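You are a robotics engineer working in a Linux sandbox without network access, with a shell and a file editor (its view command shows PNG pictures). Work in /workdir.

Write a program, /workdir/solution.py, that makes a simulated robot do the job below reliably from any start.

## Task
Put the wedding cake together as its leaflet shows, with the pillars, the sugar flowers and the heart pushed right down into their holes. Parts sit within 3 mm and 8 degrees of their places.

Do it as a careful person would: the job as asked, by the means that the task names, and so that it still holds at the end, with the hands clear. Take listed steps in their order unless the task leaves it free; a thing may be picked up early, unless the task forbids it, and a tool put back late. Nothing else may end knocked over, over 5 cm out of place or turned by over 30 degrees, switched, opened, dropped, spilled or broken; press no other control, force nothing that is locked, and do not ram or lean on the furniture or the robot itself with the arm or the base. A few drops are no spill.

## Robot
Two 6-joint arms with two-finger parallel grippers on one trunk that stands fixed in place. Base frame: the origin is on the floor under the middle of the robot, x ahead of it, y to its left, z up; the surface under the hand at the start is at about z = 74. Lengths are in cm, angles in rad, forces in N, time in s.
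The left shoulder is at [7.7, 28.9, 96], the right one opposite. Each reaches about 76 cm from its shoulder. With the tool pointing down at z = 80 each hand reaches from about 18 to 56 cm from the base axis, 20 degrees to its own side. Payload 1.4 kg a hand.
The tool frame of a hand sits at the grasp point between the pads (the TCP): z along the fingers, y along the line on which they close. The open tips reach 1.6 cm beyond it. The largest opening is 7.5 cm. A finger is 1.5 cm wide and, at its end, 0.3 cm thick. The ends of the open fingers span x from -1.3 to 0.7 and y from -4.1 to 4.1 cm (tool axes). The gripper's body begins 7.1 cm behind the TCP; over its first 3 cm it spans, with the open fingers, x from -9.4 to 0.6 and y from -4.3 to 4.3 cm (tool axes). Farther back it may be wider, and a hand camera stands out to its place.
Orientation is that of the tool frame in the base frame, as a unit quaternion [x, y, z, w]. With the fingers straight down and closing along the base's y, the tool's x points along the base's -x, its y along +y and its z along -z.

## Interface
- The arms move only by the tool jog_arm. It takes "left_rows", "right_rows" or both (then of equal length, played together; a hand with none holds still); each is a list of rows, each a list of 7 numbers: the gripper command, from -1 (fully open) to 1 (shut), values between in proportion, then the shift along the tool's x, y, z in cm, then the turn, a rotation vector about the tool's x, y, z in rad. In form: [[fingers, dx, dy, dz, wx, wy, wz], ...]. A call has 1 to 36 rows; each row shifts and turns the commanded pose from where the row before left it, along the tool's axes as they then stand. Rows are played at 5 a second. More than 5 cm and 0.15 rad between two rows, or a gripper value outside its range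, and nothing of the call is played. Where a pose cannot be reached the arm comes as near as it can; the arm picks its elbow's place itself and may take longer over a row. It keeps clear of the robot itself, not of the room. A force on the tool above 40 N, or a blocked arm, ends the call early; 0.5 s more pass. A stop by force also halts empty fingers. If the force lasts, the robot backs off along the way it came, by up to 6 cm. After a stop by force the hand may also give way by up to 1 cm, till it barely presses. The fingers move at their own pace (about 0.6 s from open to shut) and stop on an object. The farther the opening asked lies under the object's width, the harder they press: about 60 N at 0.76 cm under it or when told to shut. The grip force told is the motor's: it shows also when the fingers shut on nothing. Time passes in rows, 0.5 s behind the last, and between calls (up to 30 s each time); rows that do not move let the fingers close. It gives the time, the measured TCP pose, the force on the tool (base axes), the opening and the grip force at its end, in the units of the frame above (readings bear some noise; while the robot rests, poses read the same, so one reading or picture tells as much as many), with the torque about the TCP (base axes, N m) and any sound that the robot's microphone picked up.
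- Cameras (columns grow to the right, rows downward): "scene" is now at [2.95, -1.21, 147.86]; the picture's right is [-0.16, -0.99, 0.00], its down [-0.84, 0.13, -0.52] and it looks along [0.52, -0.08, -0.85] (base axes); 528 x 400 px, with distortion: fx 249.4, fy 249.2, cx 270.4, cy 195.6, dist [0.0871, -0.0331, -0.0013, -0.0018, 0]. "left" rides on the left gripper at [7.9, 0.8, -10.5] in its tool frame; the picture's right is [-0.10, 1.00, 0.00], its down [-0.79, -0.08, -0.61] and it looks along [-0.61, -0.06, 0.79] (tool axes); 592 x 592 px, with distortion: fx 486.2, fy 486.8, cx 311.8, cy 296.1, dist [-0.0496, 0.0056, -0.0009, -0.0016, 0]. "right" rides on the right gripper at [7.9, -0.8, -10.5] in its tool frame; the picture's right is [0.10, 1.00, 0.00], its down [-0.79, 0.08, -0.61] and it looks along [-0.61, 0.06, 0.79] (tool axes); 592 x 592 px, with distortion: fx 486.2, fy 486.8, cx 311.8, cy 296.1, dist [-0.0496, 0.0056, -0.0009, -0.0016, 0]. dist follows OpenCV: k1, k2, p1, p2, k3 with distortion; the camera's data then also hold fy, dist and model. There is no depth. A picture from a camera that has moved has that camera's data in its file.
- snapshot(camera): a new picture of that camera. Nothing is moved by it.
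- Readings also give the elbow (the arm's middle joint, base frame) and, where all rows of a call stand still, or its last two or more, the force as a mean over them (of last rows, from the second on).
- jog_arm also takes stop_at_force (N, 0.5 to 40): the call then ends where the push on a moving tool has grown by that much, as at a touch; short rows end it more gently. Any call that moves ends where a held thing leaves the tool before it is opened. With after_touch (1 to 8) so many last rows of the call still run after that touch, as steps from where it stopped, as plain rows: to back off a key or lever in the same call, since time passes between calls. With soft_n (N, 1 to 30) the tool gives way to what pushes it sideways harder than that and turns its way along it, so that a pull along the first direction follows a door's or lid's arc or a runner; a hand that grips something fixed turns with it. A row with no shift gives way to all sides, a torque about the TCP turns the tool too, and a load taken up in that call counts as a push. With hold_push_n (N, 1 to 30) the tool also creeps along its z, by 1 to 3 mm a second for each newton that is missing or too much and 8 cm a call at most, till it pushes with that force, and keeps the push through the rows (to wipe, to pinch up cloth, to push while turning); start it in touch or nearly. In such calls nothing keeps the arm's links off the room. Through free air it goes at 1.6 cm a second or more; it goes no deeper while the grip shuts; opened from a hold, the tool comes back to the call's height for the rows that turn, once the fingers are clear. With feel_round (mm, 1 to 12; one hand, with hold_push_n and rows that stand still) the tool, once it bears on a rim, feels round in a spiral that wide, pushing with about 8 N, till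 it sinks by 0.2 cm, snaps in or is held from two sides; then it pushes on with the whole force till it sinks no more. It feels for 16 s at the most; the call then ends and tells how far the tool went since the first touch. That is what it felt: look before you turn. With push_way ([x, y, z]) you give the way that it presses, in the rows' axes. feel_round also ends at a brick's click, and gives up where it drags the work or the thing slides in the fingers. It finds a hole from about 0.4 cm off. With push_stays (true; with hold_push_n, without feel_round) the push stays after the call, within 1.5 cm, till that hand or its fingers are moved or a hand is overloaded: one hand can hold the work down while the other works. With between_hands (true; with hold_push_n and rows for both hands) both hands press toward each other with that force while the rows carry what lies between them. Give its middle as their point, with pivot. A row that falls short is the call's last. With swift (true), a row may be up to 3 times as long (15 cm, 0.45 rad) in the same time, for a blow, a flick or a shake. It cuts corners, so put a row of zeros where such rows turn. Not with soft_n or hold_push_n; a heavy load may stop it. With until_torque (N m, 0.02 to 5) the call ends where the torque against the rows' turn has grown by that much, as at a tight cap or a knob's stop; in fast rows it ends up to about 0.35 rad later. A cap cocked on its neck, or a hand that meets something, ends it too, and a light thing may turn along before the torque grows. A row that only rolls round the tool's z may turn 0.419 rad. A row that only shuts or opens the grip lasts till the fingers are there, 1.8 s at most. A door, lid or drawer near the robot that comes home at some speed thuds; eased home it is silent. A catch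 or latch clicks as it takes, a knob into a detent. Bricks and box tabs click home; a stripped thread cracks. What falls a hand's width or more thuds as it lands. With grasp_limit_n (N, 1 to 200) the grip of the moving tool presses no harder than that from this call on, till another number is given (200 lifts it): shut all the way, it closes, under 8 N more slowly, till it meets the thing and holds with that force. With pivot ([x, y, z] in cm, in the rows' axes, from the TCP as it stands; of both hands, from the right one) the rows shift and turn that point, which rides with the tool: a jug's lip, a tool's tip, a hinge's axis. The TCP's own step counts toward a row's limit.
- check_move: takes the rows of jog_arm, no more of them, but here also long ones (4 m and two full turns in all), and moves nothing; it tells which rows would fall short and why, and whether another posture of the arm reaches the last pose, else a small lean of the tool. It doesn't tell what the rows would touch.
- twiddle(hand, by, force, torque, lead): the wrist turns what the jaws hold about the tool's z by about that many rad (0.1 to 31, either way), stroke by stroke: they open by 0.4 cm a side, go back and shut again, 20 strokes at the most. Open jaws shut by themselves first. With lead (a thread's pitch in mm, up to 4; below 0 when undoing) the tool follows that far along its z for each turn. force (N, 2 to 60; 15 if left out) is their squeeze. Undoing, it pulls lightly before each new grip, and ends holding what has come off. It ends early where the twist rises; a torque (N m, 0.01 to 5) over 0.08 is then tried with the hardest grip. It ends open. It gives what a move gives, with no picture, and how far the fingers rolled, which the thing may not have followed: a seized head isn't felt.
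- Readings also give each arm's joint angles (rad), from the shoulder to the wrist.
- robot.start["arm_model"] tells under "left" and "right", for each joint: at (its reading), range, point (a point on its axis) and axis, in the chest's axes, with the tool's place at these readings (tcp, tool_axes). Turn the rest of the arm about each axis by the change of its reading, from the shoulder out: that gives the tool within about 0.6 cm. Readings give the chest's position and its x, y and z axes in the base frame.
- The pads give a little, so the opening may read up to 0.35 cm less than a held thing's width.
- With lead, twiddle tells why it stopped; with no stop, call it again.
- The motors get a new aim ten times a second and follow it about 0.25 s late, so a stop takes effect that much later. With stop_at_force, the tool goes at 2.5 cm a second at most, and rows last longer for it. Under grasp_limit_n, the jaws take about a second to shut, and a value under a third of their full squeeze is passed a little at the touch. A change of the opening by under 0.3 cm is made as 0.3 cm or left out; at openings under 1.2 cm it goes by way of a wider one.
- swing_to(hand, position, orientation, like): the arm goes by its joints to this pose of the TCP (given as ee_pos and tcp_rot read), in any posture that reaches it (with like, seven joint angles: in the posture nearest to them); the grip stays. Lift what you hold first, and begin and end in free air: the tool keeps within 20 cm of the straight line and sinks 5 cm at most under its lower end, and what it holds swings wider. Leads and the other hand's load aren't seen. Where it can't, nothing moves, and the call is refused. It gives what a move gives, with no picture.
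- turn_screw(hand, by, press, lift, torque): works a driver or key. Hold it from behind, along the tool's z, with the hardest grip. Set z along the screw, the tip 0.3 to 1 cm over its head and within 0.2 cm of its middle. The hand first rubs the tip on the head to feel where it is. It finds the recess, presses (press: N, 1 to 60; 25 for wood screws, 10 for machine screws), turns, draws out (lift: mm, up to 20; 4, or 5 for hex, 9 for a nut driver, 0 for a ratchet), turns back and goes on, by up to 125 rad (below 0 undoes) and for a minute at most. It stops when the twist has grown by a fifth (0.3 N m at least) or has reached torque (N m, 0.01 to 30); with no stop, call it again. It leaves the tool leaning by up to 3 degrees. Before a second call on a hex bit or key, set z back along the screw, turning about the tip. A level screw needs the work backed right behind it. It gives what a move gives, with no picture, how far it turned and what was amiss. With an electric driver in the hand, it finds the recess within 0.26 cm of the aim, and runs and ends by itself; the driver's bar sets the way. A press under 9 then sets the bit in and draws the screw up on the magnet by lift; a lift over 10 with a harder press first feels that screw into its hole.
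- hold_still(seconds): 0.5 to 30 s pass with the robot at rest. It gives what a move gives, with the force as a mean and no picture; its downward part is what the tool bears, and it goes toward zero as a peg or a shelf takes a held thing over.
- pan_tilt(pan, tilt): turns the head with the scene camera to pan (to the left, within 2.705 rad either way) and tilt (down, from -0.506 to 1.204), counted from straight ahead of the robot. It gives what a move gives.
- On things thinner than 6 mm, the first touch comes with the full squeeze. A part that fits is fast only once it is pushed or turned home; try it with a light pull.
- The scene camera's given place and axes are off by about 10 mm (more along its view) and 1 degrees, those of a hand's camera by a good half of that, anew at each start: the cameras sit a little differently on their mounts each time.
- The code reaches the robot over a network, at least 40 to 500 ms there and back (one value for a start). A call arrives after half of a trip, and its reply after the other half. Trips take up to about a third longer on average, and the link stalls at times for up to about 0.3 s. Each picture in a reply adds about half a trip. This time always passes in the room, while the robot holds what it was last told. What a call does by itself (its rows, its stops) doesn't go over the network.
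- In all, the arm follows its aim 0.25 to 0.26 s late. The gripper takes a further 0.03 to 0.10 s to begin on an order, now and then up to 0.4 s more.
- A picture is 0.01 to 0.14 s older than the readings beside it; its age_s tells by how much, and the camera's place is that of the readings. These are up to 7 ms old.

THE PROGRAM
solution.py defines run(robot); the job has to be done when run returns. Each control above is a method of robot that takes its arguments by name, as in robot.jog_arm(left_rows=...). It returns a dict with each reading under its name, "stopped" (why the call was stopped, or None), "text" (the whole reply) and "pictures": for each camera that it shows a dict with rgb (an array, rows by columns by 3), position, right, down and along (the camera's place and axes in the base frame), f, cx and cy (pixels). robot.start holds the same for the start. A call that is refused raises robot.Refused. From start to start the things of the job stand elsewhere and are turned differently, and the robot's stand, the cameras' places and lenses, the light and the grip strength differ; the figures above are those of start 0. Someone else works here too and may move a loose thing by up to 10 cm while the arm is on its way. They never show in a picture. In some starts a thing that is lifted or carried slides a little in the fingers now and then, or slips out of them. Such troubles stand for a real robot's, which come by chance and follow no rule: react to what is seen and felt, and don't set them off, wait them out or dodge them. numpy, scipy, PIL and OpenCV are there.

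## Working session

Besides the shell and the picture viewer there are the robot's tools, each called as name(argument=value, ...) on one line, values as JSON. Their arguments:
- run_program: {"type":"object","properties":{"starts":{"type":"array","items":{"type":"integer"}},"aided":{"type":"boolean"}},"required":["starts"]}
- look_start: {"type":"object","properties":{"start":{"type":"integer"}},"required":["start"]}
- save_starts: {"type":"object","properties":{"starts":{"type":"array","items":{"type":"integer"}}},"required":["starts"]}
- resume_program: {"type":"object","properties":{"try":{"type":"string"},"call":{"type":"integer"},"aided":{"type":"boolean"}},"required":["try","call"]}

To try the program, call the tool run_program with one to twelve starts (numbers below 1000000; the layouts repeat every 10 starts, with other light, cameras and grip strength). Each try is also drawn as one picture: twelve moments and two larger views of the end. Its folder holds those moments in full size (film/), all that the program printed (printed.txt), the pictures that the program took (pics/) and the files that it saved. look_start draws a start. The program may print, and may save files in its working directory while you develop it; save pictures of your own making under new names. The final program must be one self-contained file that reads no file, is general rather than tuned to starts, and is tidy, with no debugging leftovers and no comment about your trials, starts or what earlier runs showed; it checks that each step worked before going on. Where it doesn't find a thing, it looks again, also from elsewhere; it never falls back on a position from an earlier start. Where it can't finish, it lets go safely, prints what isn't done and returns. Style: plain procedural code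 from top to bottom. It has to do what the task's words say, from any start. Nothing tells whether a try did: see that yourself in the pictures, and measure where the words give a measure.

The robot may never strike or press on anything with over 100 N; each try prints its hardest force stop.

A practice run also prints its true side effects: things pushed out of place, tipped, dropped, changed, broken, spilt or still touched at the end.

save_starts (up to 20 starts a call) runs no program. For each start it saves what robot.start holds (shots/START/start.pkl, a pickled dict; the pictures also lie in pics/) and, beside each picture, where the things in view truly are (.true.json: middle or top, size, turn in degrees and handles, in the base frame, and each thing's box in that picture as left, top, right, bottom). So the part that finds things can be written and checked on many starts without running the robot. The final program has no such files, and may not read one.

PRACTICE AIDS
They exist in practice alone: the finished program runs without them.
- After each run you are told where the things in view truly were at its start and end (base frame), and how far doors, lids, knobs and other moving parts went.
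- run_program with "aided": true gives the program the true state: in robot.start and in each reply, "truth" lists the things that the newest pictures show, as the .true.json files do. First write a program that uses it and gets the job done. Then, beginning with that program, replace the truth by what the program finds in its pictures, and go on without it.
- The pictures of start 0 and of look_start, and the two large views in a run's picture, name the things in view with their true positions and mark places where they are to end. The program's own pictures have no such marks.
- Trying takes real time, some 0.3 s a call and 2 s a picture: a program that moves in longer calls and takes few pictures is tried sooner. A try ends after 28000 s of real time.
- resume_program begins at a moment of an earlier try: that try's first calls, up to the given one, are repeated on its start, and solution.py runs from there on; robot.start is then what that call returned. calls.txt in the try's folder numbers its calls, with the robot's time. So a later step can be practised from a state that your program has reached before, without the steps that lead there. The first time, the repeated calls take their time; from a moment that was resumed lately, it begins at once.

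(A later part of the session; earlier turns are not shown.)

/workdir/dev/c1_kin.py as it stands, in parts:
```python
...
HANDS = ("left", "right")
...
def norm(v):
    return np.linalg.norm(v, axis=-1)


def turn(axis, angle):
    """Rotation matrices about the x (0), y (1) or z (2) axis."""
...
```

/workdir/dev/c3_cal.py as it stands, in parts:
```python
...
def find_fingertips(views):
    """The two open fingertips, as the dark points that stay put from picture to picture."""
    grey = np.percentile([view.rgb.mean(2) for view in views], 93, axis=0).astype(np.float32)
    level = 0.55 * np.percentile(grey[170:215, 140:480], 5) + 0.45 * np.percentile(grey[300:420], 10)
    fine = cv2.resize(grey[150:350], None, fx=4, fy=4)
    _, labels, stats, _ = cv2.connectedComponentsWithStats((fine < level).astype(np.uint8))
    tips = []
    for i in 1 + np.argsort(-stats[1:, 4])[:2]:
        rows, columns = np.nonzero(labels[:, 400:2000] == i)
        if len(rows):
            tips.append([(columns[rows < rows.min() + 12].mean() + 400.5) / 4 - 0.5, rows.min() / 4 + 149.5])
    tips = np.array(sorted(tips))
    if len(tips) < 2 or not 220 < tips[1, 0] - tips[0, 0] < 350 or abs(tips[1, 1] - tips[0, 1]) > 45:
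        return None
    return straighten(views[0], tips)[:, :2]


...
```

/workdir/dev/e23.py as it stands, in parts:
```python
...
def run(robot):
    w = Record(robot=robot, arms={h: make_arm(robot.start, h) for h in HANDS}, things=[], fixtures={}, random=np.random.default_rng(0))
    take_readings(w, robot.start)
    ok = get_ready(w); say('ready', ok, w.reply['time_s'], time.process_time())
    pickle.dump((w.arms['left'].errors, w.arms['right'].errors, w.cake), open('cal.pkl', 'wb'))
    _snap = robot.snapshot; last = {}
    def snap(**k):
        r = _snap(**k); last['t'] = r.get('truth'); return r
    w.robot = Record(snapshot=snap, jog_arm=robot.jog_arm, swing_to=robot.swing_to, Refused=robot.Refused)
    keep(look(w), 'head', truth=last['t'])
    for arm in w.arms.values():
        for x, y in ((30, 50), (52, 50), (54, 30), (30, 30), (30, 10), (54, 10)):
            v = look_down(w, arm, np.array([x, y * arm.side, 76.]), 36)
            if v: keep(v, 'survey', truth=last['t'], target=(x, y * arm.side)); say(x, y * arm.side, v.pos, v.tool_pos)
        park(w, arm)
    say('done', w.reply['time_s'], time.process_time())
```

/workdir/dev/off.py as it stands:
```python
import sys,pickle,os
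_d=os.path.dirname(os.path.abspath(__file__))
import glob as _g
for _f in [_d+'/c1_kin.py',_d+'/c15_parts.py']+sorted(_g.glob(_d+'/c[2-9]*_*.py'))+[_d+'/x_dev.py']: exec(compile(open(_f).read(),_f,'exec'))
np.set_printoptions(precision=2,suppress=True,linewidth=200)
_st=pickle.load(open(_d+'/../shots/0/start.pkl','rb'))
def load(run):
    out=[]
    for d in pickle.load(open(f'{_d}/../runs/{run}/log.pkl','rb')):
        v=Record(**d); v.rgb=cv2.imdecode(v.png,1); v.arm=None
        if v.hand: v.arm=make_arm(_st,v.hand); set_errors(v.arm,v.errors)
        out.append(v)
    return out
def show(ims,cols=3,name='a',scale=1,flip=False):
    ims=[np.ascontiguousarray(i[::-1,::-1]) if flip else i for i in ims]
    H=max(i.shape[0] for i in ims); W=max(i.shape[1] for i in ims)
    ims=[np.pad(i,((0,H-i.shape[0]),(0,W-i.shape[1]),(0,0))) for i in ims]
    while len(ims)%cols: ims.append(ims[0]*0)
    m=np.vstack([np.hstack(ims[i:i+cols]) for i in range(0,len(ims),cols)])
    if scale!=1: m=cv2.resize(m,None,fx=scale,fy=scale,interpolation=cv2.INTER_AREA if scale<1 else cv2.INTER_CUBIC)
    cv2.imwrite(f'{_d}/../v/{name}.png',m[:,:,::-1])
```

View /workdir/v/a.png

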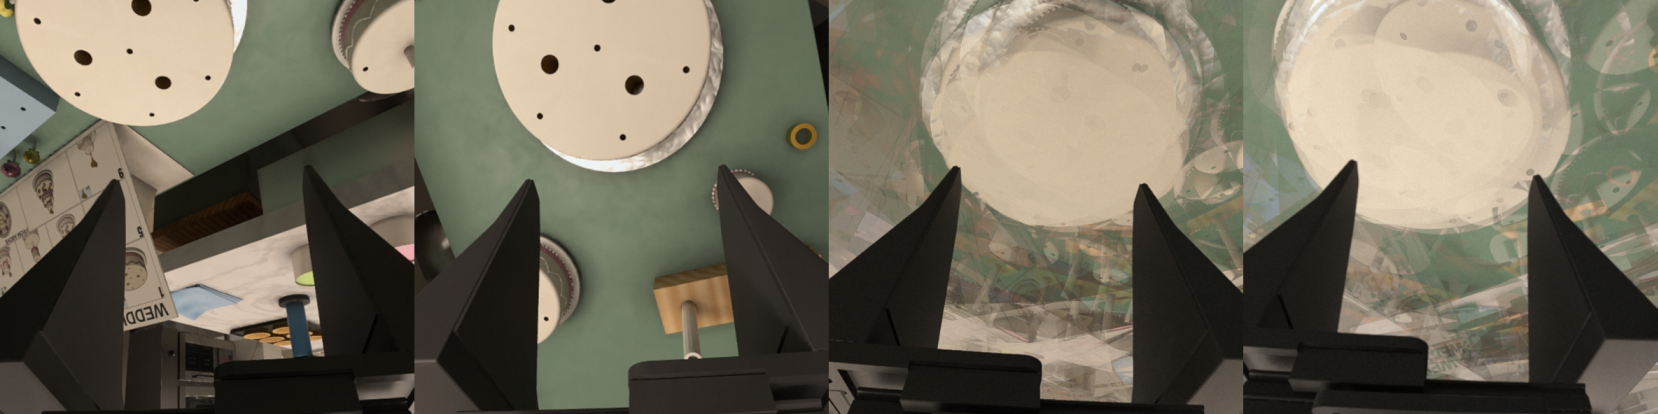

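```bash
cd /workdir; sed -i 's#^cd /workdir; python3#cd /workdir; rm -f v/a.png; python3#' dev/o; dev/o <<'E'
rd=lambda f: cv2.imread(f)[:,:,::-1]
for s in (10,11,12,13,14,16,17,18,19):
  for h in HANDS:
    fs=sorted(_g.glob(f'runs/030_start{s}/pics/*_{h}.png'))[-12:]
    V=[Record(rgb=rd(f),matrix=np.eye(3),dist=np.zeros(5)) for f in fs]
    grey=np.percentile([v.rgb.mean(2) for v in V],93,axis=0)
    t=find_fingertips(V); print(s,h,None if t is None else t.ravel(), np.percentile(grey[170:215,140:480],5).round(), np.percentile(grey[300:420],10).round())
E
```

```text
10 left [183.47 253.75 477.17 230.5 ] 175.0 23.0
10 right None 182.0 25.0
11 left [171.63 264.25 432.58 241.25] 214.0 33.0
11 right [164.49 225.   440.67 246.25] 207.0 29.0
12 left [177.44 247.25 435.65 223.5 ] 206.0 28.0
12 right [186.36 214.5  465.08 238.5 ] 235.0 39.0
13 left [155.73 247.5  432.7  226.5 ] 255.0 49.0
13 right [155.26 242.   449.63 265.  ] 193.0 30.0
14 left [185.25 268.5  458.28 245.5 ] 211.0 28.0
14 right None 199.0 26.0
16 left [173.24 257.25 432.24 232.5 ] 201.0 27.0
16 right [186.63 235.   470.75 258.25] 192.0 30.0
17 left [182.25 261.75 436.35 239.75] 244.0 37.0
17 right [185.83 258.   446.62 280.25] 232.0 39.0
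18 left [149.41 248.25 441.58 221.  ] 209.0 26.0
18 right [132.17 240.   447.91 270.25] 185.0 25.0
19 left [163.04 284.   456.83 261.5 ] 177.0 26.0
19 right [155.42 228.   419.48 249.  ] 188.0 30.0
```

```bash
cd /workdir; sed -i 's/level = 0.55 \* np.percentile(grey\[170:215, 140:480\], 5) + 0.45 \* np.percentile/level = 0.28 * np.median(grey[150:200, 200:420]) + 0.72 * np.percentile/' dev/c3_cal.py; dev/o <<'E'
rd=lambda f: cv2.imread(f)[:,:,::-1]
out=[]
for s in (10,11,12,13,14,16,17,18,19):
  for h in HANDS:
    fs=sorted(_g.glob(f'runs/030_start{s}/pics/*_{h}.png'))[-12:]
    V=[Record(rgb=rd(f),matrix=np.eye(3),dist=np.zeros(5)) for f in fs]
    t=find_fingertips(V); im=np.percentile([v.rgb for v in V],93,axis=0).astype(np.uint8)
    if t is None: print(s,h); continue
    for p in t:
        x,y=np.int32(p); c=cv2.resize(im[y-8:y+14,x-12:x+12],None,fx=4,fy=4); cv2.circle(c,tuple(np.int32((p-[x-12,y-8]+.5)*4)),2,(255,0,0),-1); out.append(c)
show(out,12)
E
```

```text
(no output)
```

View /workdir/v/a.png

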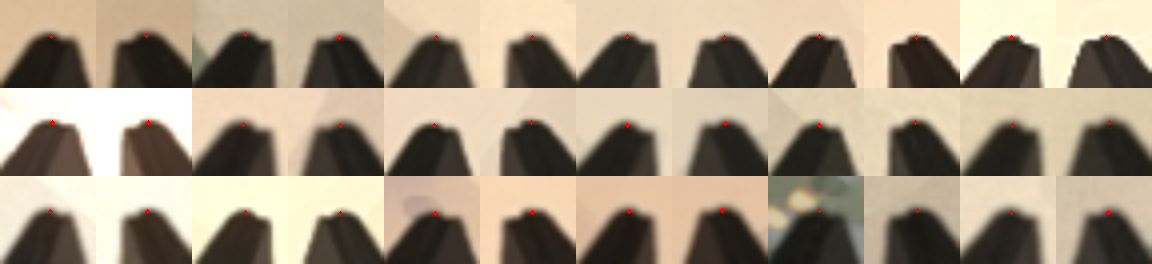

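```bash
cd /workdir; sed -i 's/Refused=robot.Refused)/Refused=robot.Refused, start=robot.start)/' dev/e23.py; ./mk dev/e23.py
```

```text
(no output)
```

run_program(starts=[15], aided=true)

```text
start 15: the program ran to its end; ended at 148 s after 83 calls; force stops 0; side effects: none; picture: runs/031_start15/film.png
truly, at the start (base frame, cm): bottom cake tier middle [40.5, -5.0, 78.1], turned -90.0 degrees; middle cake tier middle [58.8, 17.4, 78.7], turned -6.0 degrees; top cake tier middle [30.5, 12.9, 76.6], turned 71.0 degrees; cake pillar middle [27.2, 23.9, 80.7], turned -90.0 degrees; pillar collar middle [22.7, 8.2, 74.8], turned -106.0 degrees; cake pillar middle [33.2, 23.9, 80.7], turned -90.0 degrees; pillar collar middle [30.2, 44.8, 74.8], turned 12.0 degrees; cake pillar middle [39.2, 23.8, 80.7], turned -90.0 degrees; pillar collar middle [46.1, 39.4, 74.8], turned -31.0 degrees; sugar rose middle [23.5, -22.2, 76.2], turned 71.0 degrees; sugar rose middle [21.0, -45.2, 76.2], turned 115.0 degrees; sugar rose middle [25.1, -36.7, 77.0], turned 132.0 degrees; sugar rose middle [39.1, -57.3, 75.3], turned 33.0 degrees; sugar rose middle [34.0, -35.1, 77.0], turned 150.0 degrees; sugar rose middle [44.7, -37.7, 76.2], turned -124.0 degrees; sugar rosebud middle [31.9, -13.7, 75.4], turned 132.0 degrees
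truly, at the end (base frame, cm): bottom cake tier middle [40.5, -5.0, 78.1], turned -90.0 degrees; middle cake tier middle [58.8, 17.4, 78.7], turned -6.0 degrees; top cake tier middle [30.5, 12.9, 76.6], turned 71.0 degrees; cake pillar middle [27.2, 23.9, 80.7], turned -90.0 degrees; pillar collar middle [22.7, 8.2, 74.8], turned -106.0 degrees; cake pillar middle [33.2, 23.9, 80.7], turned -90.0 degrees; pillar collar middle [30.2, 44.8, 74.8], turned 12.0 degrees; cake pillar middle [39.2, 23.8, 80.7], turned -90.0 degrees; pillar collar middle [46.1, 39.4, 74.8], turned -31.0 degrees; sugar rose middle [23.5, -22.2, 76.2], turned 71.0 degrees; sugar rose middle [21.0, -45.2, 76.2], turned 115.0 degrees; sugar rose middle [25.1, -36.7, 77.0], turned 132.0 degrees; sugar rose middle [39.1, -57.3, 75.3], turned 33.0 degrees; sugar rose middle [34.0, -35.1, 77.0], turned 150.0 degrees; sugar rose middle [44.7, -37.7, 76.2], turned -124.0 degrees; sugar rosebud middle [31.9, -13.7, 75.4], turned 132.0 degrees
```

```bash
cd /workdir; head -20 runs/031_start15/log.txt | cut -c1-200; dev/o <<'E'
V=load('031_start15'); show([v.rgb for v in V[1:]],4,flip=True,scale=.7)
E
```

```text
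cal 0.706 [40.3  -6.39 -0.05] [38.64 -3.21  0.03] [(12, True), (10, True)] cpu 0.378 t 89.400
ready True 89.400 3.597
30 50 [ 30.95  52.45 111.87] [30.43 49.73 99.31]
52 50 [ 29.73  47.49 104.42] [38.9  48.03 95.42]
54 30 [ 27.96  31.55 100.92] [38.39 30.59 93.46]
30 30 [ 32.36  30.71 112.12] [30.04 29.29 99.55]
30 10 [ 32.58   9.33 111.38] [29.69  9.39 98.85]
54 10 [ 28.41  16.12 100.67] [38.47 13.32 93.16]
30 -50 [ 30.51 -52.39 111.74] [ 30.8  -49.62  98.95]
52 -50 [ 29.93 -51.62 104.54] [ 39.31 -50.89  95.44]
54 -30 [ 28.02 -31.73 101.13] [ 38.69 -31.1   93.57]
30 -30 [ 32.21 -30.98 112.01] [ 30.4  -28.88  99.21]
30 -10 [ 32.44  -9.85 111.52] [29.64 -9.08 98.76]
54 -10 [ 27.77 -11.58 100.95] [ 38.39 -10.87  93.32]
done 147.800 4.924
```

View /workdir/v/a.png

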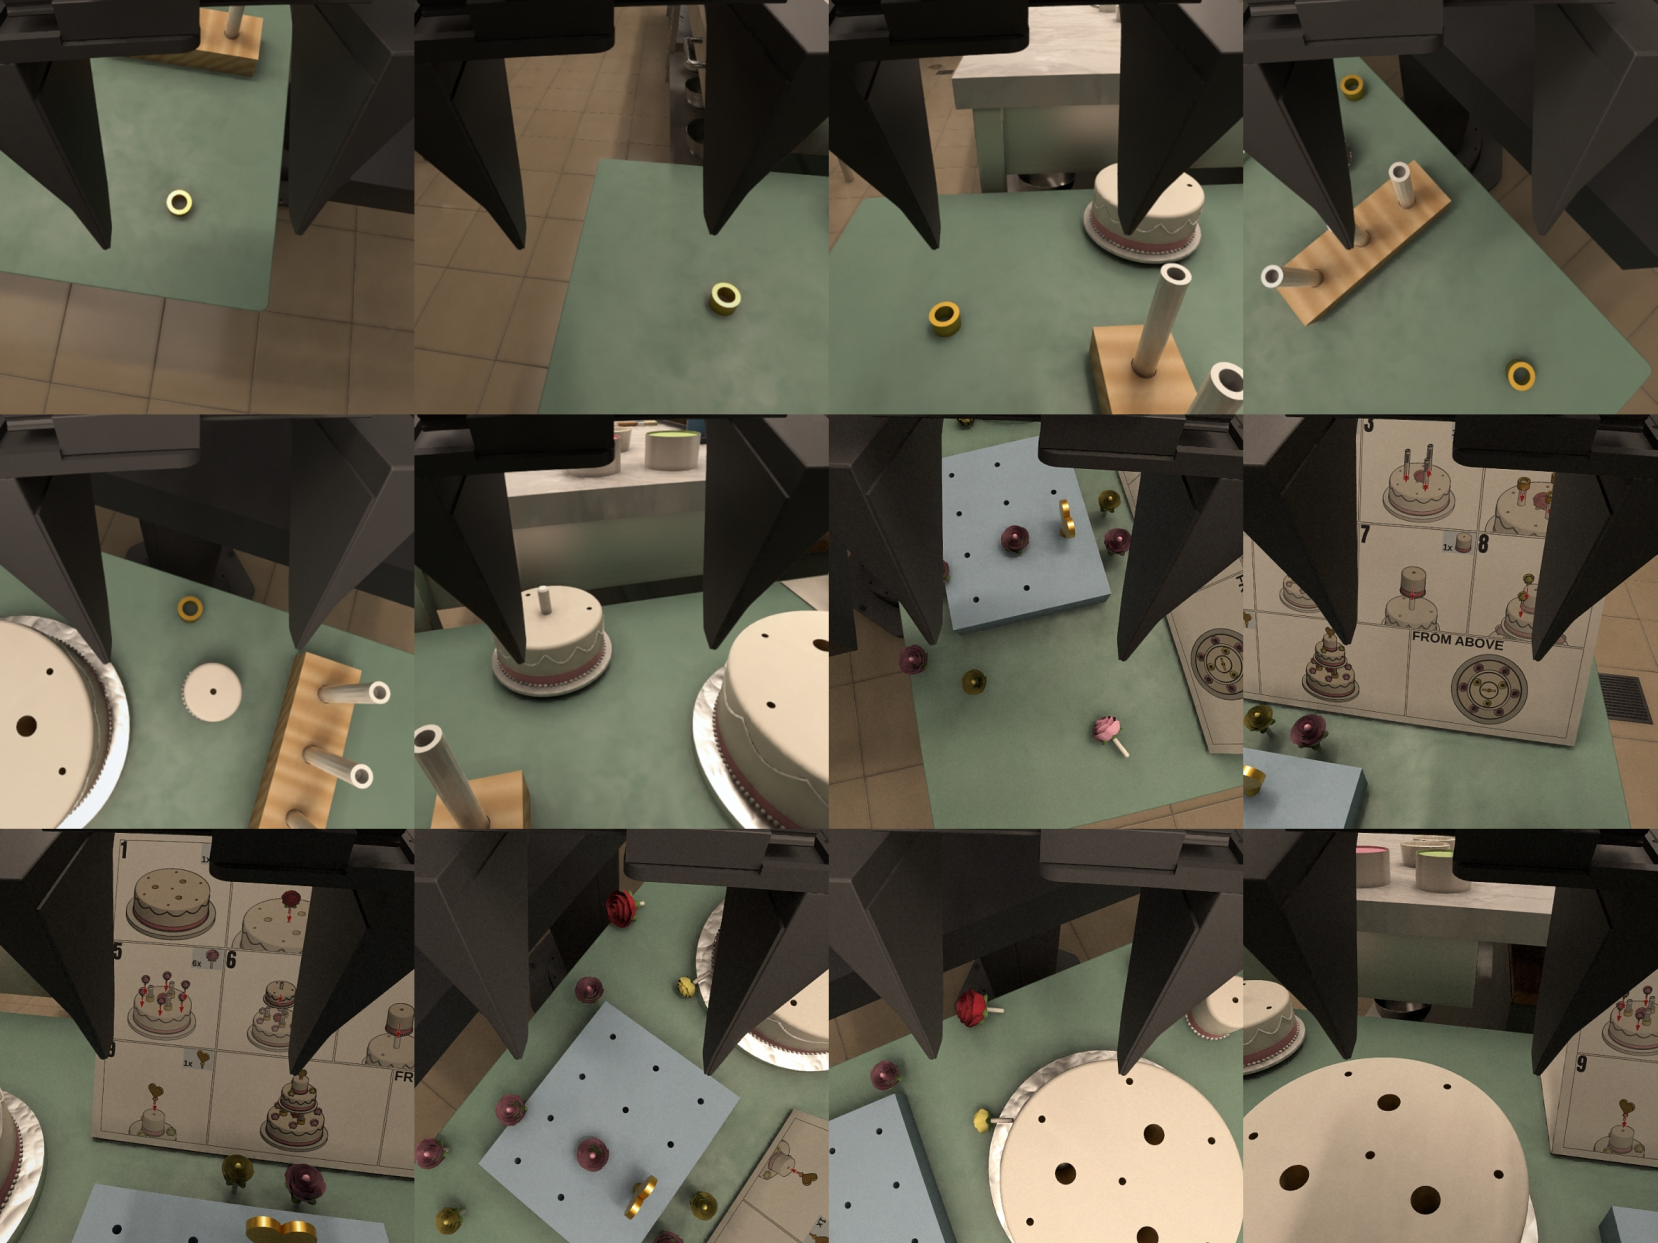

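```bash
cd /workdir; python3 - <<'E'
p='dev/e23.py'; s=open(p).read()
s=s.replace("((30, 50), (52, 50), (54, 30), (30, 30), (30, 10), (54, 10))","((-13, 48), (5, 48), (5, 36), (-13, 36), (-13, 22), (5, 22), (5, 10), (-13, 8))")
s=s.replace("np.array([x, y * arm.side, 76.]), 36)","np.array([w.cake[0] + x, w.cake[1] + y * arm.side, 76.]), 38)")
open(p,'w').write(s)
E
./mk dev/e23.py
```

```text
(no output)
```

run_program(starts=[20,21,22,23,24,26,27,28,29], aided=true)

```text
start 20: the program ran to its end; ended at 198 s after 92 calls; force stops 0; side effects: none; picture: runs/032_start20/film.png
truly, at the start (base frame, cm): bottom cake tier middle [53.3, -3.4, 78.1], turned -90.0 degrees; middle cake tier middle [59.9, 18.2, 78.7], turned -178.0 degrees; top cake tier middle [45.4, 23.3, 76.6], turned -170.0 degrees; cake pillar middle [42.8, 34.1, 80.7], turned -94.0 degrees; pillar collar middle [38.7, 12.3, 74.8], turned 71.0 degrees; cake pillar middle [48.8, 33.7, 80.7], turned -94.0 degrees; pillar collar middle [37.6, 23.2, 74.8], turned 8.0 degrees; cake pillar middle [54.8, 33.3, 80.7], turned -94.0 degrees; pillar collar middle [32.5, 21.8, 74.8], turned -141.0 degrees; sugar rose middle [46.5, -48.7, 76.1], turned 143.0 degrees; sugar rose middle [57.9, -33.7, 76.1], turned 170.0 degrees; sugar rose middle [38.6, -54.9, 76.2], turned -23.0 degrees; sugar rose middle [35.1, 2.2, 76.2], turned -28.0 degrees; sugar rose middle [55.8, -38.5, 75.0], turned -112.0 degrees; sugar rose middle [47.3, -56.7, 76.2], turned -161.0 degrees; sugar rosebud middle [33.5, -33.8, 76.0], turned 93.0 degrees
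truly, at the end (base frame, cm): bottom cake tier middle [53.3, -3.4, 78.1], turned -90.0 degrees; middle cake tier middle [59.9, 18.2, 78.7], turned -178.0 degrees; top cake tier middle [45.4, 23.3, 76.6], turned -170.0 degrees; cake pillar middle [42.8, 34.1, 80.7], turned -94.0 degrees; pillar collar middle [38.7, 12.3, 74.8], turned 71.0 degrees; cake pillar middle [48.8, 33.7, 80.7], turned -94.0 degrees; pillar collar middle [37.6, 23.2, 74.8], turned 8.0 degrees; cake pillar middle [54.8, 33.3, 80.7], turned -94.0 degrees; pillar collar middle [32.5, 21.8, 74.8], turned -141.0 degrees; sugar rose middle [46.5, -48.7, 76.1], turned 143.0 degrees; sugar rose middle [57.9, -33.7, 76.1], turned 170.0 degrees; sugar rose middle [38.6, -54.9, 76.2], turned -23.0 degrees; sugar rose middle [35.1, 2.2, 76.2], turned -28.0 degrees; sugar rose middle [55.8, -38.5, 75.0], turned -112.0 degrees; sugar rose middle [47.3, -56.7, 76.2], turned -161.0 degrees; sugar rosebud middle [33.5, -33.8, 76.0], turned 93.0 degrees

start 21: the program ran to its end; ended at 202 s after 91 calls; force stops 0; side effects: none; picture: runs/032_start21/film.png
truly, at the start (base frame, cm): bottom cake tier middle [45.5, 5.0, 78.1], turned -90.0 degrees; middle cake tier middle [47.9, 28.4, 78.7], turned -82.0 degrees; top cake tier middle [41.2, 53.0, 76.6], turned 126.0 degrees; cake pillar middle [39.5, 41.5, 80.7], turned -90.0 degrees; pillar collar middle [26.9, 19.5, 74.8], turned -71.0 degrees; cake pillar middle [45.5, 41.5, 80.7], turned -90.0 degrees; pillar collar middle [28.1, 29.5, 74.8], turned -43.0 degrees; cake pillar middle [51.5, 41.5, 80.7], turned -90.0 degrees; pillar collar middle [50.3, 52.8, 74.8], turned 134.0 degrees; sugar rose middle [28.6, 6.7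, 76.2], turned -82.0 degrees; sugar rose middle [32.1, -9.4, 75.0], turned 161.0 degrees; sugar rose middle [31.2, -41.6, 76.2], turned 49.0 degrees; sugar rose middle [51.6, -28.1, 76.0], turned -44.0 degrees; sugar rose middle [34.6, -37.6, 76.2], turned 50.0 degrees; sugar rose middle [49.6, -25.5, 76.1], turned 111.0 degrees; sugar rosebud middle [27.8, -14.8, 76.1], turned 177.0 degrees
truly, at the end (base frame, cm): bottom cake tier middle [45.5, 5.0, 78.1], turned -90.0 degrees; middle cake tier middle [47.9, 28.4, 78.7], turned -82.0 degrees; top cake tier middle [41.2, 53.0, 76.6], turned 126.0 degrees; cake pillar middle [39.5, 41.5, 80.7], turned -90.0 degrees; pillar collar middle [26.9, 19.5, 74.8], turned -71.0 degrees; cake pillar middle [45.5, 41.5, 80.7], turned -90.0 degrees; pillar collar middle [28.1, 29.5, 74.8], turned -43.0 degrees; cake pillar middle [51.5, 41.5, 80.7], turned -90.0 degrees; pillar collar middle [50.3, 52.8, 74.8], turned 134.0 degrees; sugar rose middle [28.6, 6.7, 76.2], turned -82.0 degrees; sugar rose middle [32.1, -9.4, 75.0], turned 161.0 degrees; sugar rose middle [31.2, -41.6, 76.2], turned 49.0 degrees; sugar rose middle [51.6, -28.1, 76.0], turned -44.0 degrees; sugar rose middle [34.6, -37.6, 76.2], turned 50.0 degrees; sugar rose middle [49.6, -25.5, 76.1], turned 111.0 degrees; sugar rosebud middle [27.8, -14.8, 76.1], turned 177.0 degrees

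start 22: the program ran to its end; ended at 209 s after 93 calls; force stops 0; side effects: none; picture: runs/032_start22/film.png
truly, at the start (base frame, cm): bottom cake tier middle [45.5, -5.0, 78.1], turned -90.0 degrees; middle cake tier middle [54.3, 17.5, 78.7], turned -75.0 degrees; top cake tier middle [39.0, 44.4, 76.6], turned -39.0 degrees; cake pillar middle [44.7, 33.6, 80.7], turned -94.0 degrees; pillar collar middle [28.5, 3.5, 74.8], turned -63.0 degrees; cake pillar middle [50.7, 33.1, 80.7], turned -94.0 degrees; pillar collar middle [27.7, -13.3, 74.8], turned -153.0 degrees; pillar collar middle [37.6, 23.7, 74.8], turned -106.0 degrees; sugar rose middle [28.5, -42.4, 76.2], turned -42.0 degrees; sugar rose middle [51.3, -49.3, 76.2], turned 26.0 degrees; sugar rose middle [29.4, -50.6, 76.1], turned -25.0 degrees; sugar rose middle [26.7, -19.2, 76.2], turned -113.0 degrees; sugar rose middle [43.6, -55.1, 75.3], turned -152.0 degrees; sugar rose middle [43.8, -49.7, 76.2], turned 21.0 degrees; sugar rosebud middle [27.0, -37.7, 76.0], turned 91.0 degrees; sugar rosebud middle [27.1, -30.2, 76.0], turned -90.0 degrees
truly, at the end (base frame, cm): bottom cake tier middle [45.5, -5.0, 78.1], turned -90.0 degrees; middle cake tier middle [54.3, 17.5, 78.7], turned -75.0 degrees; top cake tier middle [39.0, 44.4, 76.6], turned -39.0 degrees; cake pillar middle [44.7, 33.6, 80.7], turned -94.0 degrees; pillar collar middle [28.5, 3.5, 74.8], turned -63.0 degrees; cake pillar middle [50.7, 33.1, 80.7], turned -94.0 degrees; pillar collar middle [27.7, -13.3, 74.8], turned -153.0 degrees; cake pillar middle [56.7, 32.7, 80.7], turned -94.0 degrees; pillar collar middle [37.6, 23.7, 74.8], turned -106.0 degrees; sugar rose middle [28.5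, -42.4, 76.2], turned -42.0 degrees; sugar rose middle [51.3, -49.3, 76.2], turned 26.0 degrees; sugar rose middle [29.4, -50.6, 76.1], turned -25.0 degrees; sugar rose middle [26.7, -19.2, 76.2], turned -113.0 degrees; sugar rose middle [43.6, -55.1, 75.3], turned -152.0 degrees; sugar rose middle [43.8, -49.7, 76.2], turned 21.0 degrees; sugar rosebud middle [27.0, -37.7, 76.0], turned 91.0 degrees

start 23: the program ran to its end; ended at 188 s after 97 calls; force stops 0; side effects: none; picture: runs/032_start23/film.png
truly, at the start (base frame, cm): bottom cake tier middle [45.5, -5.0, 78.1], turned -90.0 degrees; middle cake tier middle [50.0, 17.9, 78.7], turned -71.0 degrees; top cake tier middle [31.9, 24.1, 76.6], turned -147.0 degrees; cake pillar middle [37.3, 36.9, 80.7], turned -97.0 degrees; pillar collar middle [62.3, 21.3, 74.8], turned -114.0 degrees; cake pillar middle [43.2, 36.2, 80.7], turned -97.0 degrees; pillar collar middle [32.2, 10.3, 74.8], turned 9.0 degrees; cake pillar middle [49.2, 35.6, 80.7], turned -97.0 degrees; pillar collar middle [29.9, 35.9, 74.8], turned 8.0 degrees; sugar rose middle [49.6, -43.0, 76.2], turned 149.0 degrees; sugar rose middle [50.2, -24.1, 76.2], turned -104.0 degrees; sugar rose middle [28.6, -50.0, 75.0], turned -96.0 degrees; sugar rose middle [27.5, 4.6, 76.2], turned -7.0 degrees; sugar rose middle [32.9, -42.2, 76.1], turned 58.0 degrees; sugar rose middle [43.8, -28.0, 77.0], turned -90.0 degrees; sugar rosebud middle [28.7, -4.0, 76.1], turned -23.0 degrees
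truly, at the end (base frame, cm): bottom cake tier middle [45.5, -5.0, 78.1], turned -90.0 degrees; middle cake tier middle [50.0, 17.9, 78.7], turned -71.0 degrees; top cake tier middle [31.9, 24.1, 76.6], turned -147.0 degrees; cake pillar middle [37.3, 36.9, 80.7], turned -97.0 degrees; pillar collar middle [62.3, 21.3, 74.8], turned -114.0 degrees; cake pillar middle [43.2, 36.2, 80.7], turned -97.0 degrees; pillar collar middle [32.2, 10.3, 74.8], turned 9.0 degrees; cake pillar middle [49.2, 35.6, 80.7], turned -97.0 degrees; pillar collar middle [29.9, 35.9, 74.8], turned 8.0 degrees; sugar rose middle [49.6, -43.0, 76.2], turned 149.0 degrees; sugar rose middle [50.2, -24.1, 76.2], turned -104.0 degrees; sugar rose middle [28.6, -50.0, 75.0], turned -96.0 degrees; sugar rose middle [27.5, 4.6, 76.2], turned -7.0 degrees; sugar rose middle [32.9, -42.2, 76.1], turned 58.0 degrees; sugar rose middle [43.8, -28.0, 77.0], turned -90.0 degrees; sugar rosebud middle [28.7, -4.0, 76.1], turned -23.0 degrees

start 24: the program ran to its end; ended at 169 s after 91 calls; force stops 0; side effects: none; picture: runs/032_start24/film.png
truly, at the start (base frame, cm): bottom cake tier middle [57.5, 0.8, 78.1], turned -92.0 degrees; middle cake tier middle [58.5, 23.3, 78.7], turned 86.0 degrees; top cake tier middle [39.7, 8.3, 76.6], turned 87.0 degrees; cake pillar middle [53.8, 39.8, 80.7], turned -81.0 degrees; pillar collar middle [43.5, 27.7, 74.8], turned 80.0 degrees; pillar collar middle [43.4, 17.0, 74.8], turned -31.0 degrees; pillar collar middle [40.6, 46.2, 74.8], turned -97.0 degrees; sugar rose middle [38.5, -9.4, 76.2], turned -4.0 degrees; sugar rose middle [41.3, -44.7, 76.1], turned 131.0 degrees; sugar rose middle [59.5, -37.9, 76.2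], turned 172.0 degrees; sugar rose middle [61.8, -32.2, 76.3], turned 133.0 degrees; sugar rose middle [49.7, -47.4, 76.2], turned 116.0 degrees; sugar rose middle [36.4, -24.5, 75.3], turned 99.0 degrees; sugar rosebud middle [37.7, -30.8, 76.0], turned 24.0 degrees; sugar rosebud middle [37.0, -15.1, 76.0], turned 82.0 degrees; sugar rosebud middle [37.8, -26.5, 75.1], turned 94.0 degrees
truly, at the end (base frame, cm): bottom cake tier middle [57.5, 0.8, 78.1], turned -92.0 degrees; middle cake tier middle [58.5, 23.3, 78.7], turned 86.0 degrees; top cake tier middle [39.7, 8.3, 76.6], turned 87.0 degrees; cake pillar middle [53.8, 39.8, 80.7], turned -81.0 degrees; pillar collar middle [43.5, 27.7, 74.8], turned 80.0 degrees; cake pillar middle [59.7, 40.8, 80.7], turned -81.0 degrees; pillar collar middle [43.4, 17.0, 74.8], turned -31.0 degrees; cake pillar middle [65.6, 41.7, 80.7], turned -81.0 degrees; pillar collar middle [40.6, 46.2, 74.8], turned -97.0 degrees; sugar rose middle [38.5, -9.4, 76.2], turned -4.0 degrees; sugar rose middle [41.3, -44.7, 76.1], turned 131.0 degrees; sugar rose middle [59.5, -37.9, 76.2], turned 172.0 degrees; sugar rose middle [61.8, -32.2, 76.3], turned 133.0 degrees; sugar rose middle [49.7, -47.4, 76.2], turned 116.0 degrees; sugar rose middle [36.4, -24.5, 75.3], turned 99.0 degrees; sugar rosebud middle [37.7, -30.8, 76.0], turned 24.0 degrees

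start 26: the program ran to its end; ended at 186 s after 91 calls; force stops 0; side effects: none; picture: runs/032_start26/film.png
truly, at the start (base frame, cm): bottom cake tier middle [49.3, 6.1, 78.1], turned -90.0 degrees; middle cake tier middle [63.0, 28.4, 78.7], turned -179.0 degrees; top cake tier middle [49.8, 24.4, 76.6], turned 62.0 degrees; cake pillar middle [36.1, 37.4, 80.7], turned -88.0 degrees; pillar collar middle [31.5, 29.7, 74.8], turned -158.0 degrees; cake pillar middle [42.1, 37.7, 80.7], turned -88.0 degrees; pillar collar middle [37.5, 24.1, 74.8], turned 128.0 degrees; cake pillar middle [48.1, 37.9, 80.7], turned -88.0 degrees; pillar collar middle [30.2, 13.3, 74.8], turned -157.0 degrees; sugar rose middle [32.3, 6.9, 76.2], turned 127.0 degrees; sugar rose middle [48.2, -36.0, 75.3], turned -177.0 degrees; sugar rose middle [27.6, -26.1, 76.2], turned 63.0 degrees; sugar rose middle [45.5, -10.3, 76.2], turned -50.0 degrees; sugar rose middle [28.0, -14.4, 76.2], turned -105.0 degrees; sugar rose middle [49.7, -29.3, 75.0], turned -101.0 degrees; sugar rosebud middle [31.4, -0.1, 76.1], turned 132.0 degrees
truly, at the end (base frame, cm): bottom cake tier middle [49.3, 6.1, 78.1], turned -90.0 degrees; middle cake tier middle [63.0, 28.4, 78.7], turned -179.0 degrees; top cake tier middle [49.8, 24.4, 76.6], turned 62.0 degrees; cake pillar middle [36.1, 37.4, 80.7], turned -88.0 degrees; pillar collar middle [31.5, 29.7, 74.8], turned -158.0 degrees; cake pillar middle [42.1, 37.7, 80.7], turned -88.0 degrees; pillar collar middle [37.5, 24.1, 74.8], turned 128.0 degrees; cake pillar middle [48.1, 37.9, 80.7], turned -88.0 degrees; pillar collar middle [30.2, 13.3, 74.8], turned -157.0 degrees; sugar rose middle [32.3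, 6.9, 76.2], turned 127.0 degrees; sugar rose middle [48.2, -36.0, 75.3], turned -177.0 degrees; sugar rose middle [27.6, -26.1, 76.2], turned 63.0 degrees; sugar rose middle [45.5, -10.3, 76.2], turned -50.0 degrees; sugar rose middle [28.0, -14.4, 76.2], turned -105.0 degrees; sugar rose middle [49.7, -29.3, 75.0], turned -101.0 degrees; sugar rosebud middle [31.4, -0.1, 76.1], turned 132.0 degrees

start 27: the program ran to its end; ended at 180 s after 97 calls; force stops 0; side effects: none; picture: runs/032_start27/film.png
truly, at the start (base frame, cm): bottom cake tier middle [50.5, -10.0, 78.1], turned -90.0 degrees; middle cake tier middle [62.8, 11.7, 78.7], turned -82.0 degrees; top cake tier middle [40.9, 16.7, 76.6], turned 132.0 degrees; pillar collar middle [34.4, -11.3, 74.8], turned -151.0 degrees; cake pillar middle [61.1, 29.1, 80.7], turned -107.0 degrees; pillar collar middle [47.0, 27.5, 74.8], turned -179.0 degrees; pillar collar middle [31.9, 18.3, 74.8], turned -123.0 degrees; sugar rose middle [54.5, -51.9, 76.2], turned -64.0 degrees; sugar rose middle [50.3, -25.3, 75.3], turned 56.0 degrees; sugar rose middle [32.5, -40.5, 76.2], turned 63.0 degrees; sugar rose middle [55.0, -25.2, 76.2], turned -8.0 degrees; sugar rose middle [30.7, -47.3, 76.2], turned -67.0 degrees; sugar rosebud middle [47.0, -58.2, 76.0], turned 108.0 degrees; sugar rosebud middle [33.0, -23.2, 76.0], turned 155.0 degrees; large sugar rose middle [34.0, -17.4, 76.6], turned 102.0 degrees; flower holder middle [44.0, -37.5, 75.6], turned -90.0 degrees
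truly, at the end (base frame, cm): bottom cake tier middle [50.5, -10.0, 78.1], turned -90.0 degrees; middle cake tier middle [62.8, 11.7, 78.7], turned -82.0 degrees; top cake tier middle [40.9, 16.7, 76.6], turned 132.0 degrees; cake pillar middle [55.4, 30.8, 80.7], turned -107.0 degrees; pillar collar middle [34.4, -11.3, 74.8], turned -151.0 degrees; cake pillar middle [61.1, 29.1, 80.7], turned -107.0 degrees; pillar collar middle [47.0, 27.5, 74.8], turned -179.0 degrees; cake pillar middle [66.9, 27.3, 80.7], turned -107.0 degrees; pillar collar middle [31.9, 18.3, 74.8], turned -123.0 degrees; sugar rose middle [54.5, -51.9, 76.2], turned -64.0 degrees; sugar rose middle [50.3, -25.3, 75.3], turned 56.0 degrees; sugar rose middle [32.5, -40.5, 76.2], turned 63.0 degrees; sugar rose middle [55.0, -25.2, 76.2], turned -8.0 degrees; sugar rose middle [30.7, -47.3, 76.2], turned -67.0 degrees; sugar rose middle [54.8, -37.5, 76.2], turned 79.0 degrees; sugar rosebud middle [35.4, -52.5, 76.1], turned 131.0 degrees

start 28: the program ran to its end; ended at 182 s after 91 calls; force stops 0; side effects: none; picture: runs/032_start28/film.png
truly, at the start (base frame, cm): bottom cake tier middle [45.5, 0.0, 78.1], turned -90.0 degrees; middle cake tier middle [60.3, 20.8, 78.7], turned 1.0 degrees; top cake tier middle [36.4, 37.5, 76.6], turned -75.0 degrees; cake pillar middle [48.1, 41.0, 80.7], turned -106.0 degrees; pillar collar middle [29.3, 13.7, 74.8], turned -113.0 degrees; pillar collar middle [38.2, 27.0, 74.8], turned 25.0 degrees; pillar collar middle [28.3, 29.6, 74.8], turned -126.0 degrees; sugar rose middle [39.1, -19.7, 77.0], turned 34.0 degrees; sugar rose middle [50.6, -19.4, 76.2], turned 98.0 degrees; sugar rose middle [26.8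, -36.4, 76.2], turned 91.0 degrees; sugar rose middle [32.6, -46.6, 76.2], turned -152.0 degrees; sugar rose middle [39.4, -44.8, 76.2], turned 169.0 degrees; sugar rose middle [28.3, -31.0, 76.2], turned -180.0 degrees; sugar rosebud middle [29.9, -13.5, 76.0], turned 121.0 degrees; sugar rosebud middle [45.0, -43.2, 76.0], turned 175.0 degrees; large sugar rose middle [30.6, 5.2, 75.8], turned -60.0 degrees
truly, at the end (base frame, cm): bottom cake tier middle [45.5, 0.0, 78.1], turned -90.0 degrees; middle cake tier middle [60.3, 20.8, 78.7], turned 1.0 degrees; top cake tier middle [36.4, 37.5, 76.6], turned -75.0 degrees; cake pillar middle [48.1, 41.0, 80.7], turned -106.0 degrees; pillar collar middle [29.3, 13.7, 74.8], turned -113.0 degrees; cake pillar middle [53.8, 39.4, 80.7], turned -106.0 degrees; pillar collar middle [38.2, 27.0, 74.8], turned 25.0 degrees; cake pillar middle [59.6, 37.7, 80.7], turned -106.0 degrees; pillar collar middle [28.3, 29.6, 74.8], turned -126.0 degrees; sugar rose middle [39.1, -19.7, 77.0], turned 34.0 degrees; sugar rose middle [50.6, -19.4, 76.2], turned 98.0 degrees; sugar rose middle [26.8, -36.4, 76.2], turned 91.0 degrees; sugar rose middle [32.6, -46.6, 76.2], turned -152.0 degrees; sugar rose middle [39.4, -44.8, 76.2], turned 169.0 degrees; sugar rose middle [28.3, -31.0, 76.2], turned -180.0 degrees; sugar rosebud middle [49.8, -35.4, 76.0], turned -69.0 degrees

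start 29: the program ran to its end; ended at 181 s after 91 calls; force stops 0; side effects: none; picture: runs/032_start29/film.png
truly, at the start (base frame, cm): bottom cake tier middle [45.5, 0.0, 78.1], turned -90.0 degrees; middle cake tier middle [48.5, 21.1, 78.7], turned 86.0 degrees; top cake tier middle [46.5, 46.3, 76.6], turned -103.0 degrees; cake pillar middle [40.9, 37.2, 80.7], turned -96.0 degrees; pillar collar middle [28.3, 43.3, 74.8], turned 23.0 degrees; cake pillar middle [46.8, 36.6, 80.7], turned -96.0 degrees; pillar collar middle [29.3, 17.8, 74.8], turned -54.0 degrees; cake pillar middle [52.8, 36.0, 80.7], turned -96.0 degrees; pillar collar middle [35.6, 16.6, 74.8], turned -68.0 degrees; sugar rose middle [27.6, -10.5, 76.2], turned -29.0 degrees; sugar rose middle [25.3, -28.1, 76.2], turned -44.0 degrees; sugar rose middle [50.9, -31.7, 75.3], turned 120.0 degrees; sugar rose middle [43.0, -15.3, 76.2], turned -2.0 degrees; sugar rose middle [32.1, -44.8, 76.2], turned 162.0 degrees; sugar rosebud middle [27.7, -1.8, 76.1], turned 39.0 degrees; sugar rosebud middle [31.8, -41.6, 76.0], turned 177.0 degrees
truly, at the end (base frame, cm): bottom cake tier middle [45.5, 0.0, 78.1], turned -90.0 degrees; middle cake tier middle [48.5, 21.1, 78.7], turned 86.0 degrees; top cake tier middle [46.5, 46.3, 76.6], turned -103.0 degrees; cake pillar middle [40.9, 37.2, 80.7], turned -96.0 degrees; pillar collar middle [28.3, 43.3, 74.8], turned 23.0 degrees; cake pillar middle [46.8, 36.6, 80.7], turned -96.0 degrees; pillar collar middle [29.3, 17.8, 74.8], turned -54.0 degrees; cake pillar middle [52.8, 36.0, 80.7], turned -96.0 degrees; pillar collar middle [35.6, 16.6, 74.8], turned -68.0 degrees; sugar rose middle [27.6, -10.5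, 76.2], turned -29.0 degrees; sugar rose middle [25.3, -28.1, 76.2], turned -44.0 degrees; sugar rose middle [50.9, -31.7, 75.3], turned 120.0 degrees; sugar rose middle [43.0, -15.3, 76.2], turned -2.0 degrees; sugar rose middle [32.1, -44.8, 76.2], turned 162.0 degrees; sugar rose middle [50.2, -23.6, 76.2], turned 1.0 degrees; sugar rosebud middle [27.7, -1.8, 76.1], turned 39.0 degrees
```

```bash
cd /workdir; grep -h "^cal" runs/032_start*/log.txt | cut -c1-90; cat >> dev/off.py <<'E'
RUNS=['032_start%d'%s for s in (20,21,22,23,24)]+['031_start15']+['032_start%d'%s for s in (26,27,28,29)]
def scene(run):
    V=load(run); cake=pickle.load(open(f'{_d}/../runs/{run}/cal.pkl','rb'))[2]; T=[]
    for v in V:
        for t in v.truth or []:
            if not any(u['name']==t['name'] and norm(np.subtract(u['centre'],t['centre']))<.5 for u in T): T.append(dict(t))
    c=[t for t in T if t['name']=='bottom cake tier'][0]; a=cake[2]-np.radians(c['yaw']+90); c0=np.array([*c['centre'][:2],0])
    for t in T: t['p']=turn(2,a)@(t['centre']-c0)+[*cake[:2],0]; t['a']=np.radians(t['yaw'])+a
    return V[1:],cake,T,V[0]
E
dev/o <<'E'
for run in RUNS:
    V,cake,T,H=scene(run)
    from collections import Counter
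    print(run,len(V),[sum(t['name']==n for t in T) for n in ('cake pillar','pillar collar','sugar rose','sugar rosebud','large sugar rose','heart topper','flower holder','pillar holder')],[(t['name'][-3:],t.get('tilt'),t['centre'][2]) for t in T if 'sugar' in t['name'] and t.get('tilt',0)>3])
print([ {k:v for k,v in t.items() if k not in('box','p','a')} for t in T if 'holder' in t['name'] or 'heart' in t['name'] or t.get('tilt',0)>60][:5])
E
```

```text
cal 0.762 [53.38 -3.13  0.  ] [54.31 -5.75 -0.04] [(12, True), (12, True)] cpu 0.302 t 105
cal 0.859 [46.26  4.23 -0.02] [45.98  5.83 -0.07] [(12, True), (12, True)] cpu 0.404 t 110
cal 0.829 [44.87 -4.91  0.  ] [46.31 -7.39 -0.04] [(12, True), (12, True)] cpu 0.307 t 105
cal 0.799 [45.55 -5.48 -0.01] [45.55 -5.07 -0.02] [(12, True), (12, True)] cpu 0.282 t 108
cal 0.736 [57.33  0.94 -0.03] [57.15 -0.73 -0.09] [(12, True), (12, True)] cpu 0.312 t 96.
cal 1.667 [48.65  5.82 -0.01] [50.62  5.04  0.03] [(12, True), (12, True)] cpu 0.313 t 105
cal 0.981 [ 50.52 -10.52  -0.01] [ 50.17 -10.86  -0.05] [(12, True), (12, True)] cpu 0.284
cal 1.175 [45.72  0.82  0.01] [44.89 -0.69  0.05] [(12, True), (12, True)] cpu 0.326 t 99.
cal 1.068 [46.52 -1.81 -0.05] [43.16  4.24  0.04] [(12, True), (12, True)] cpu 0.285 t 96.
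032_start20 16 [3, 3, 6, 1, 0, 0, 0, 0] [('ose', 139, 76.1), ('ose', 140, 76.1), ('ose', 180, 76.2), ('ose', 69, 75.0), ('ose', 180, 76.2)]
032_start21 16 [3, 3, 6, 1, 0, 0, 0, 0] [('ose', 69, 75.0), ('ose', 125, 76.0), ('ose', 180, 76.2), ('ose', 139, 76.1)]
032_start22 16 [3, 3, 6, 1, 0, 0, 0, 0] [('ose', 180, 76.2), ('ose', 139, 76.1), ('ose', 87, 75.3)]
032_start23 16 [3, 3, 6, 1, 0, 0, 0, 0] [('ose', 69, 75.0), ('ose', 140, 76.1)]
032_start24 16 [3, 3, 6, 1, 0, 0, 0, 0] [('ose', 139, 76.1), ('ose', 159, 76.3), ('ose', 87, 75.3)]
031_start15 12 [3, 3, 6, 1, 0, 0, 0, 0] [('ose', 87, 75.3), ('bud', 99, 75.4)]
032_start26 16 [3, 3, 6, 1, 0, 0, 0, 0] [('ose', 87, 75.3), ('ose', 69, 75.0)]
032_start27 16 [3, 3, 6, 1, 0, 0, 0, 0] [('ose', 87, 75.3)]
032_start28 16 [3, 3, 6, 1, 0, 0, 0, 0] []
032_start29 16 [3, 3, 6, 1, 0, 0, 0, 0] [('ose', 87, 75.3), ('ose', 180, 76.2)]
[{'name': 'sugar rose', 'centre': [50.9, -31.7, 75.3], 'size': [2.8, 2.7, 4.4], 'yaw': 120.0, 'tilt': 87, 'foot_top_z': [73.2, 77.3]}, {'name': 'sugar rose', 'centre': [32.1, -44.8, 76.2], 'size': [2.8, 2.7, 4.4], 'yaw': 162.0, 'tilt': 180, 'foot_top_z': [74.0, 78.4]}]
```

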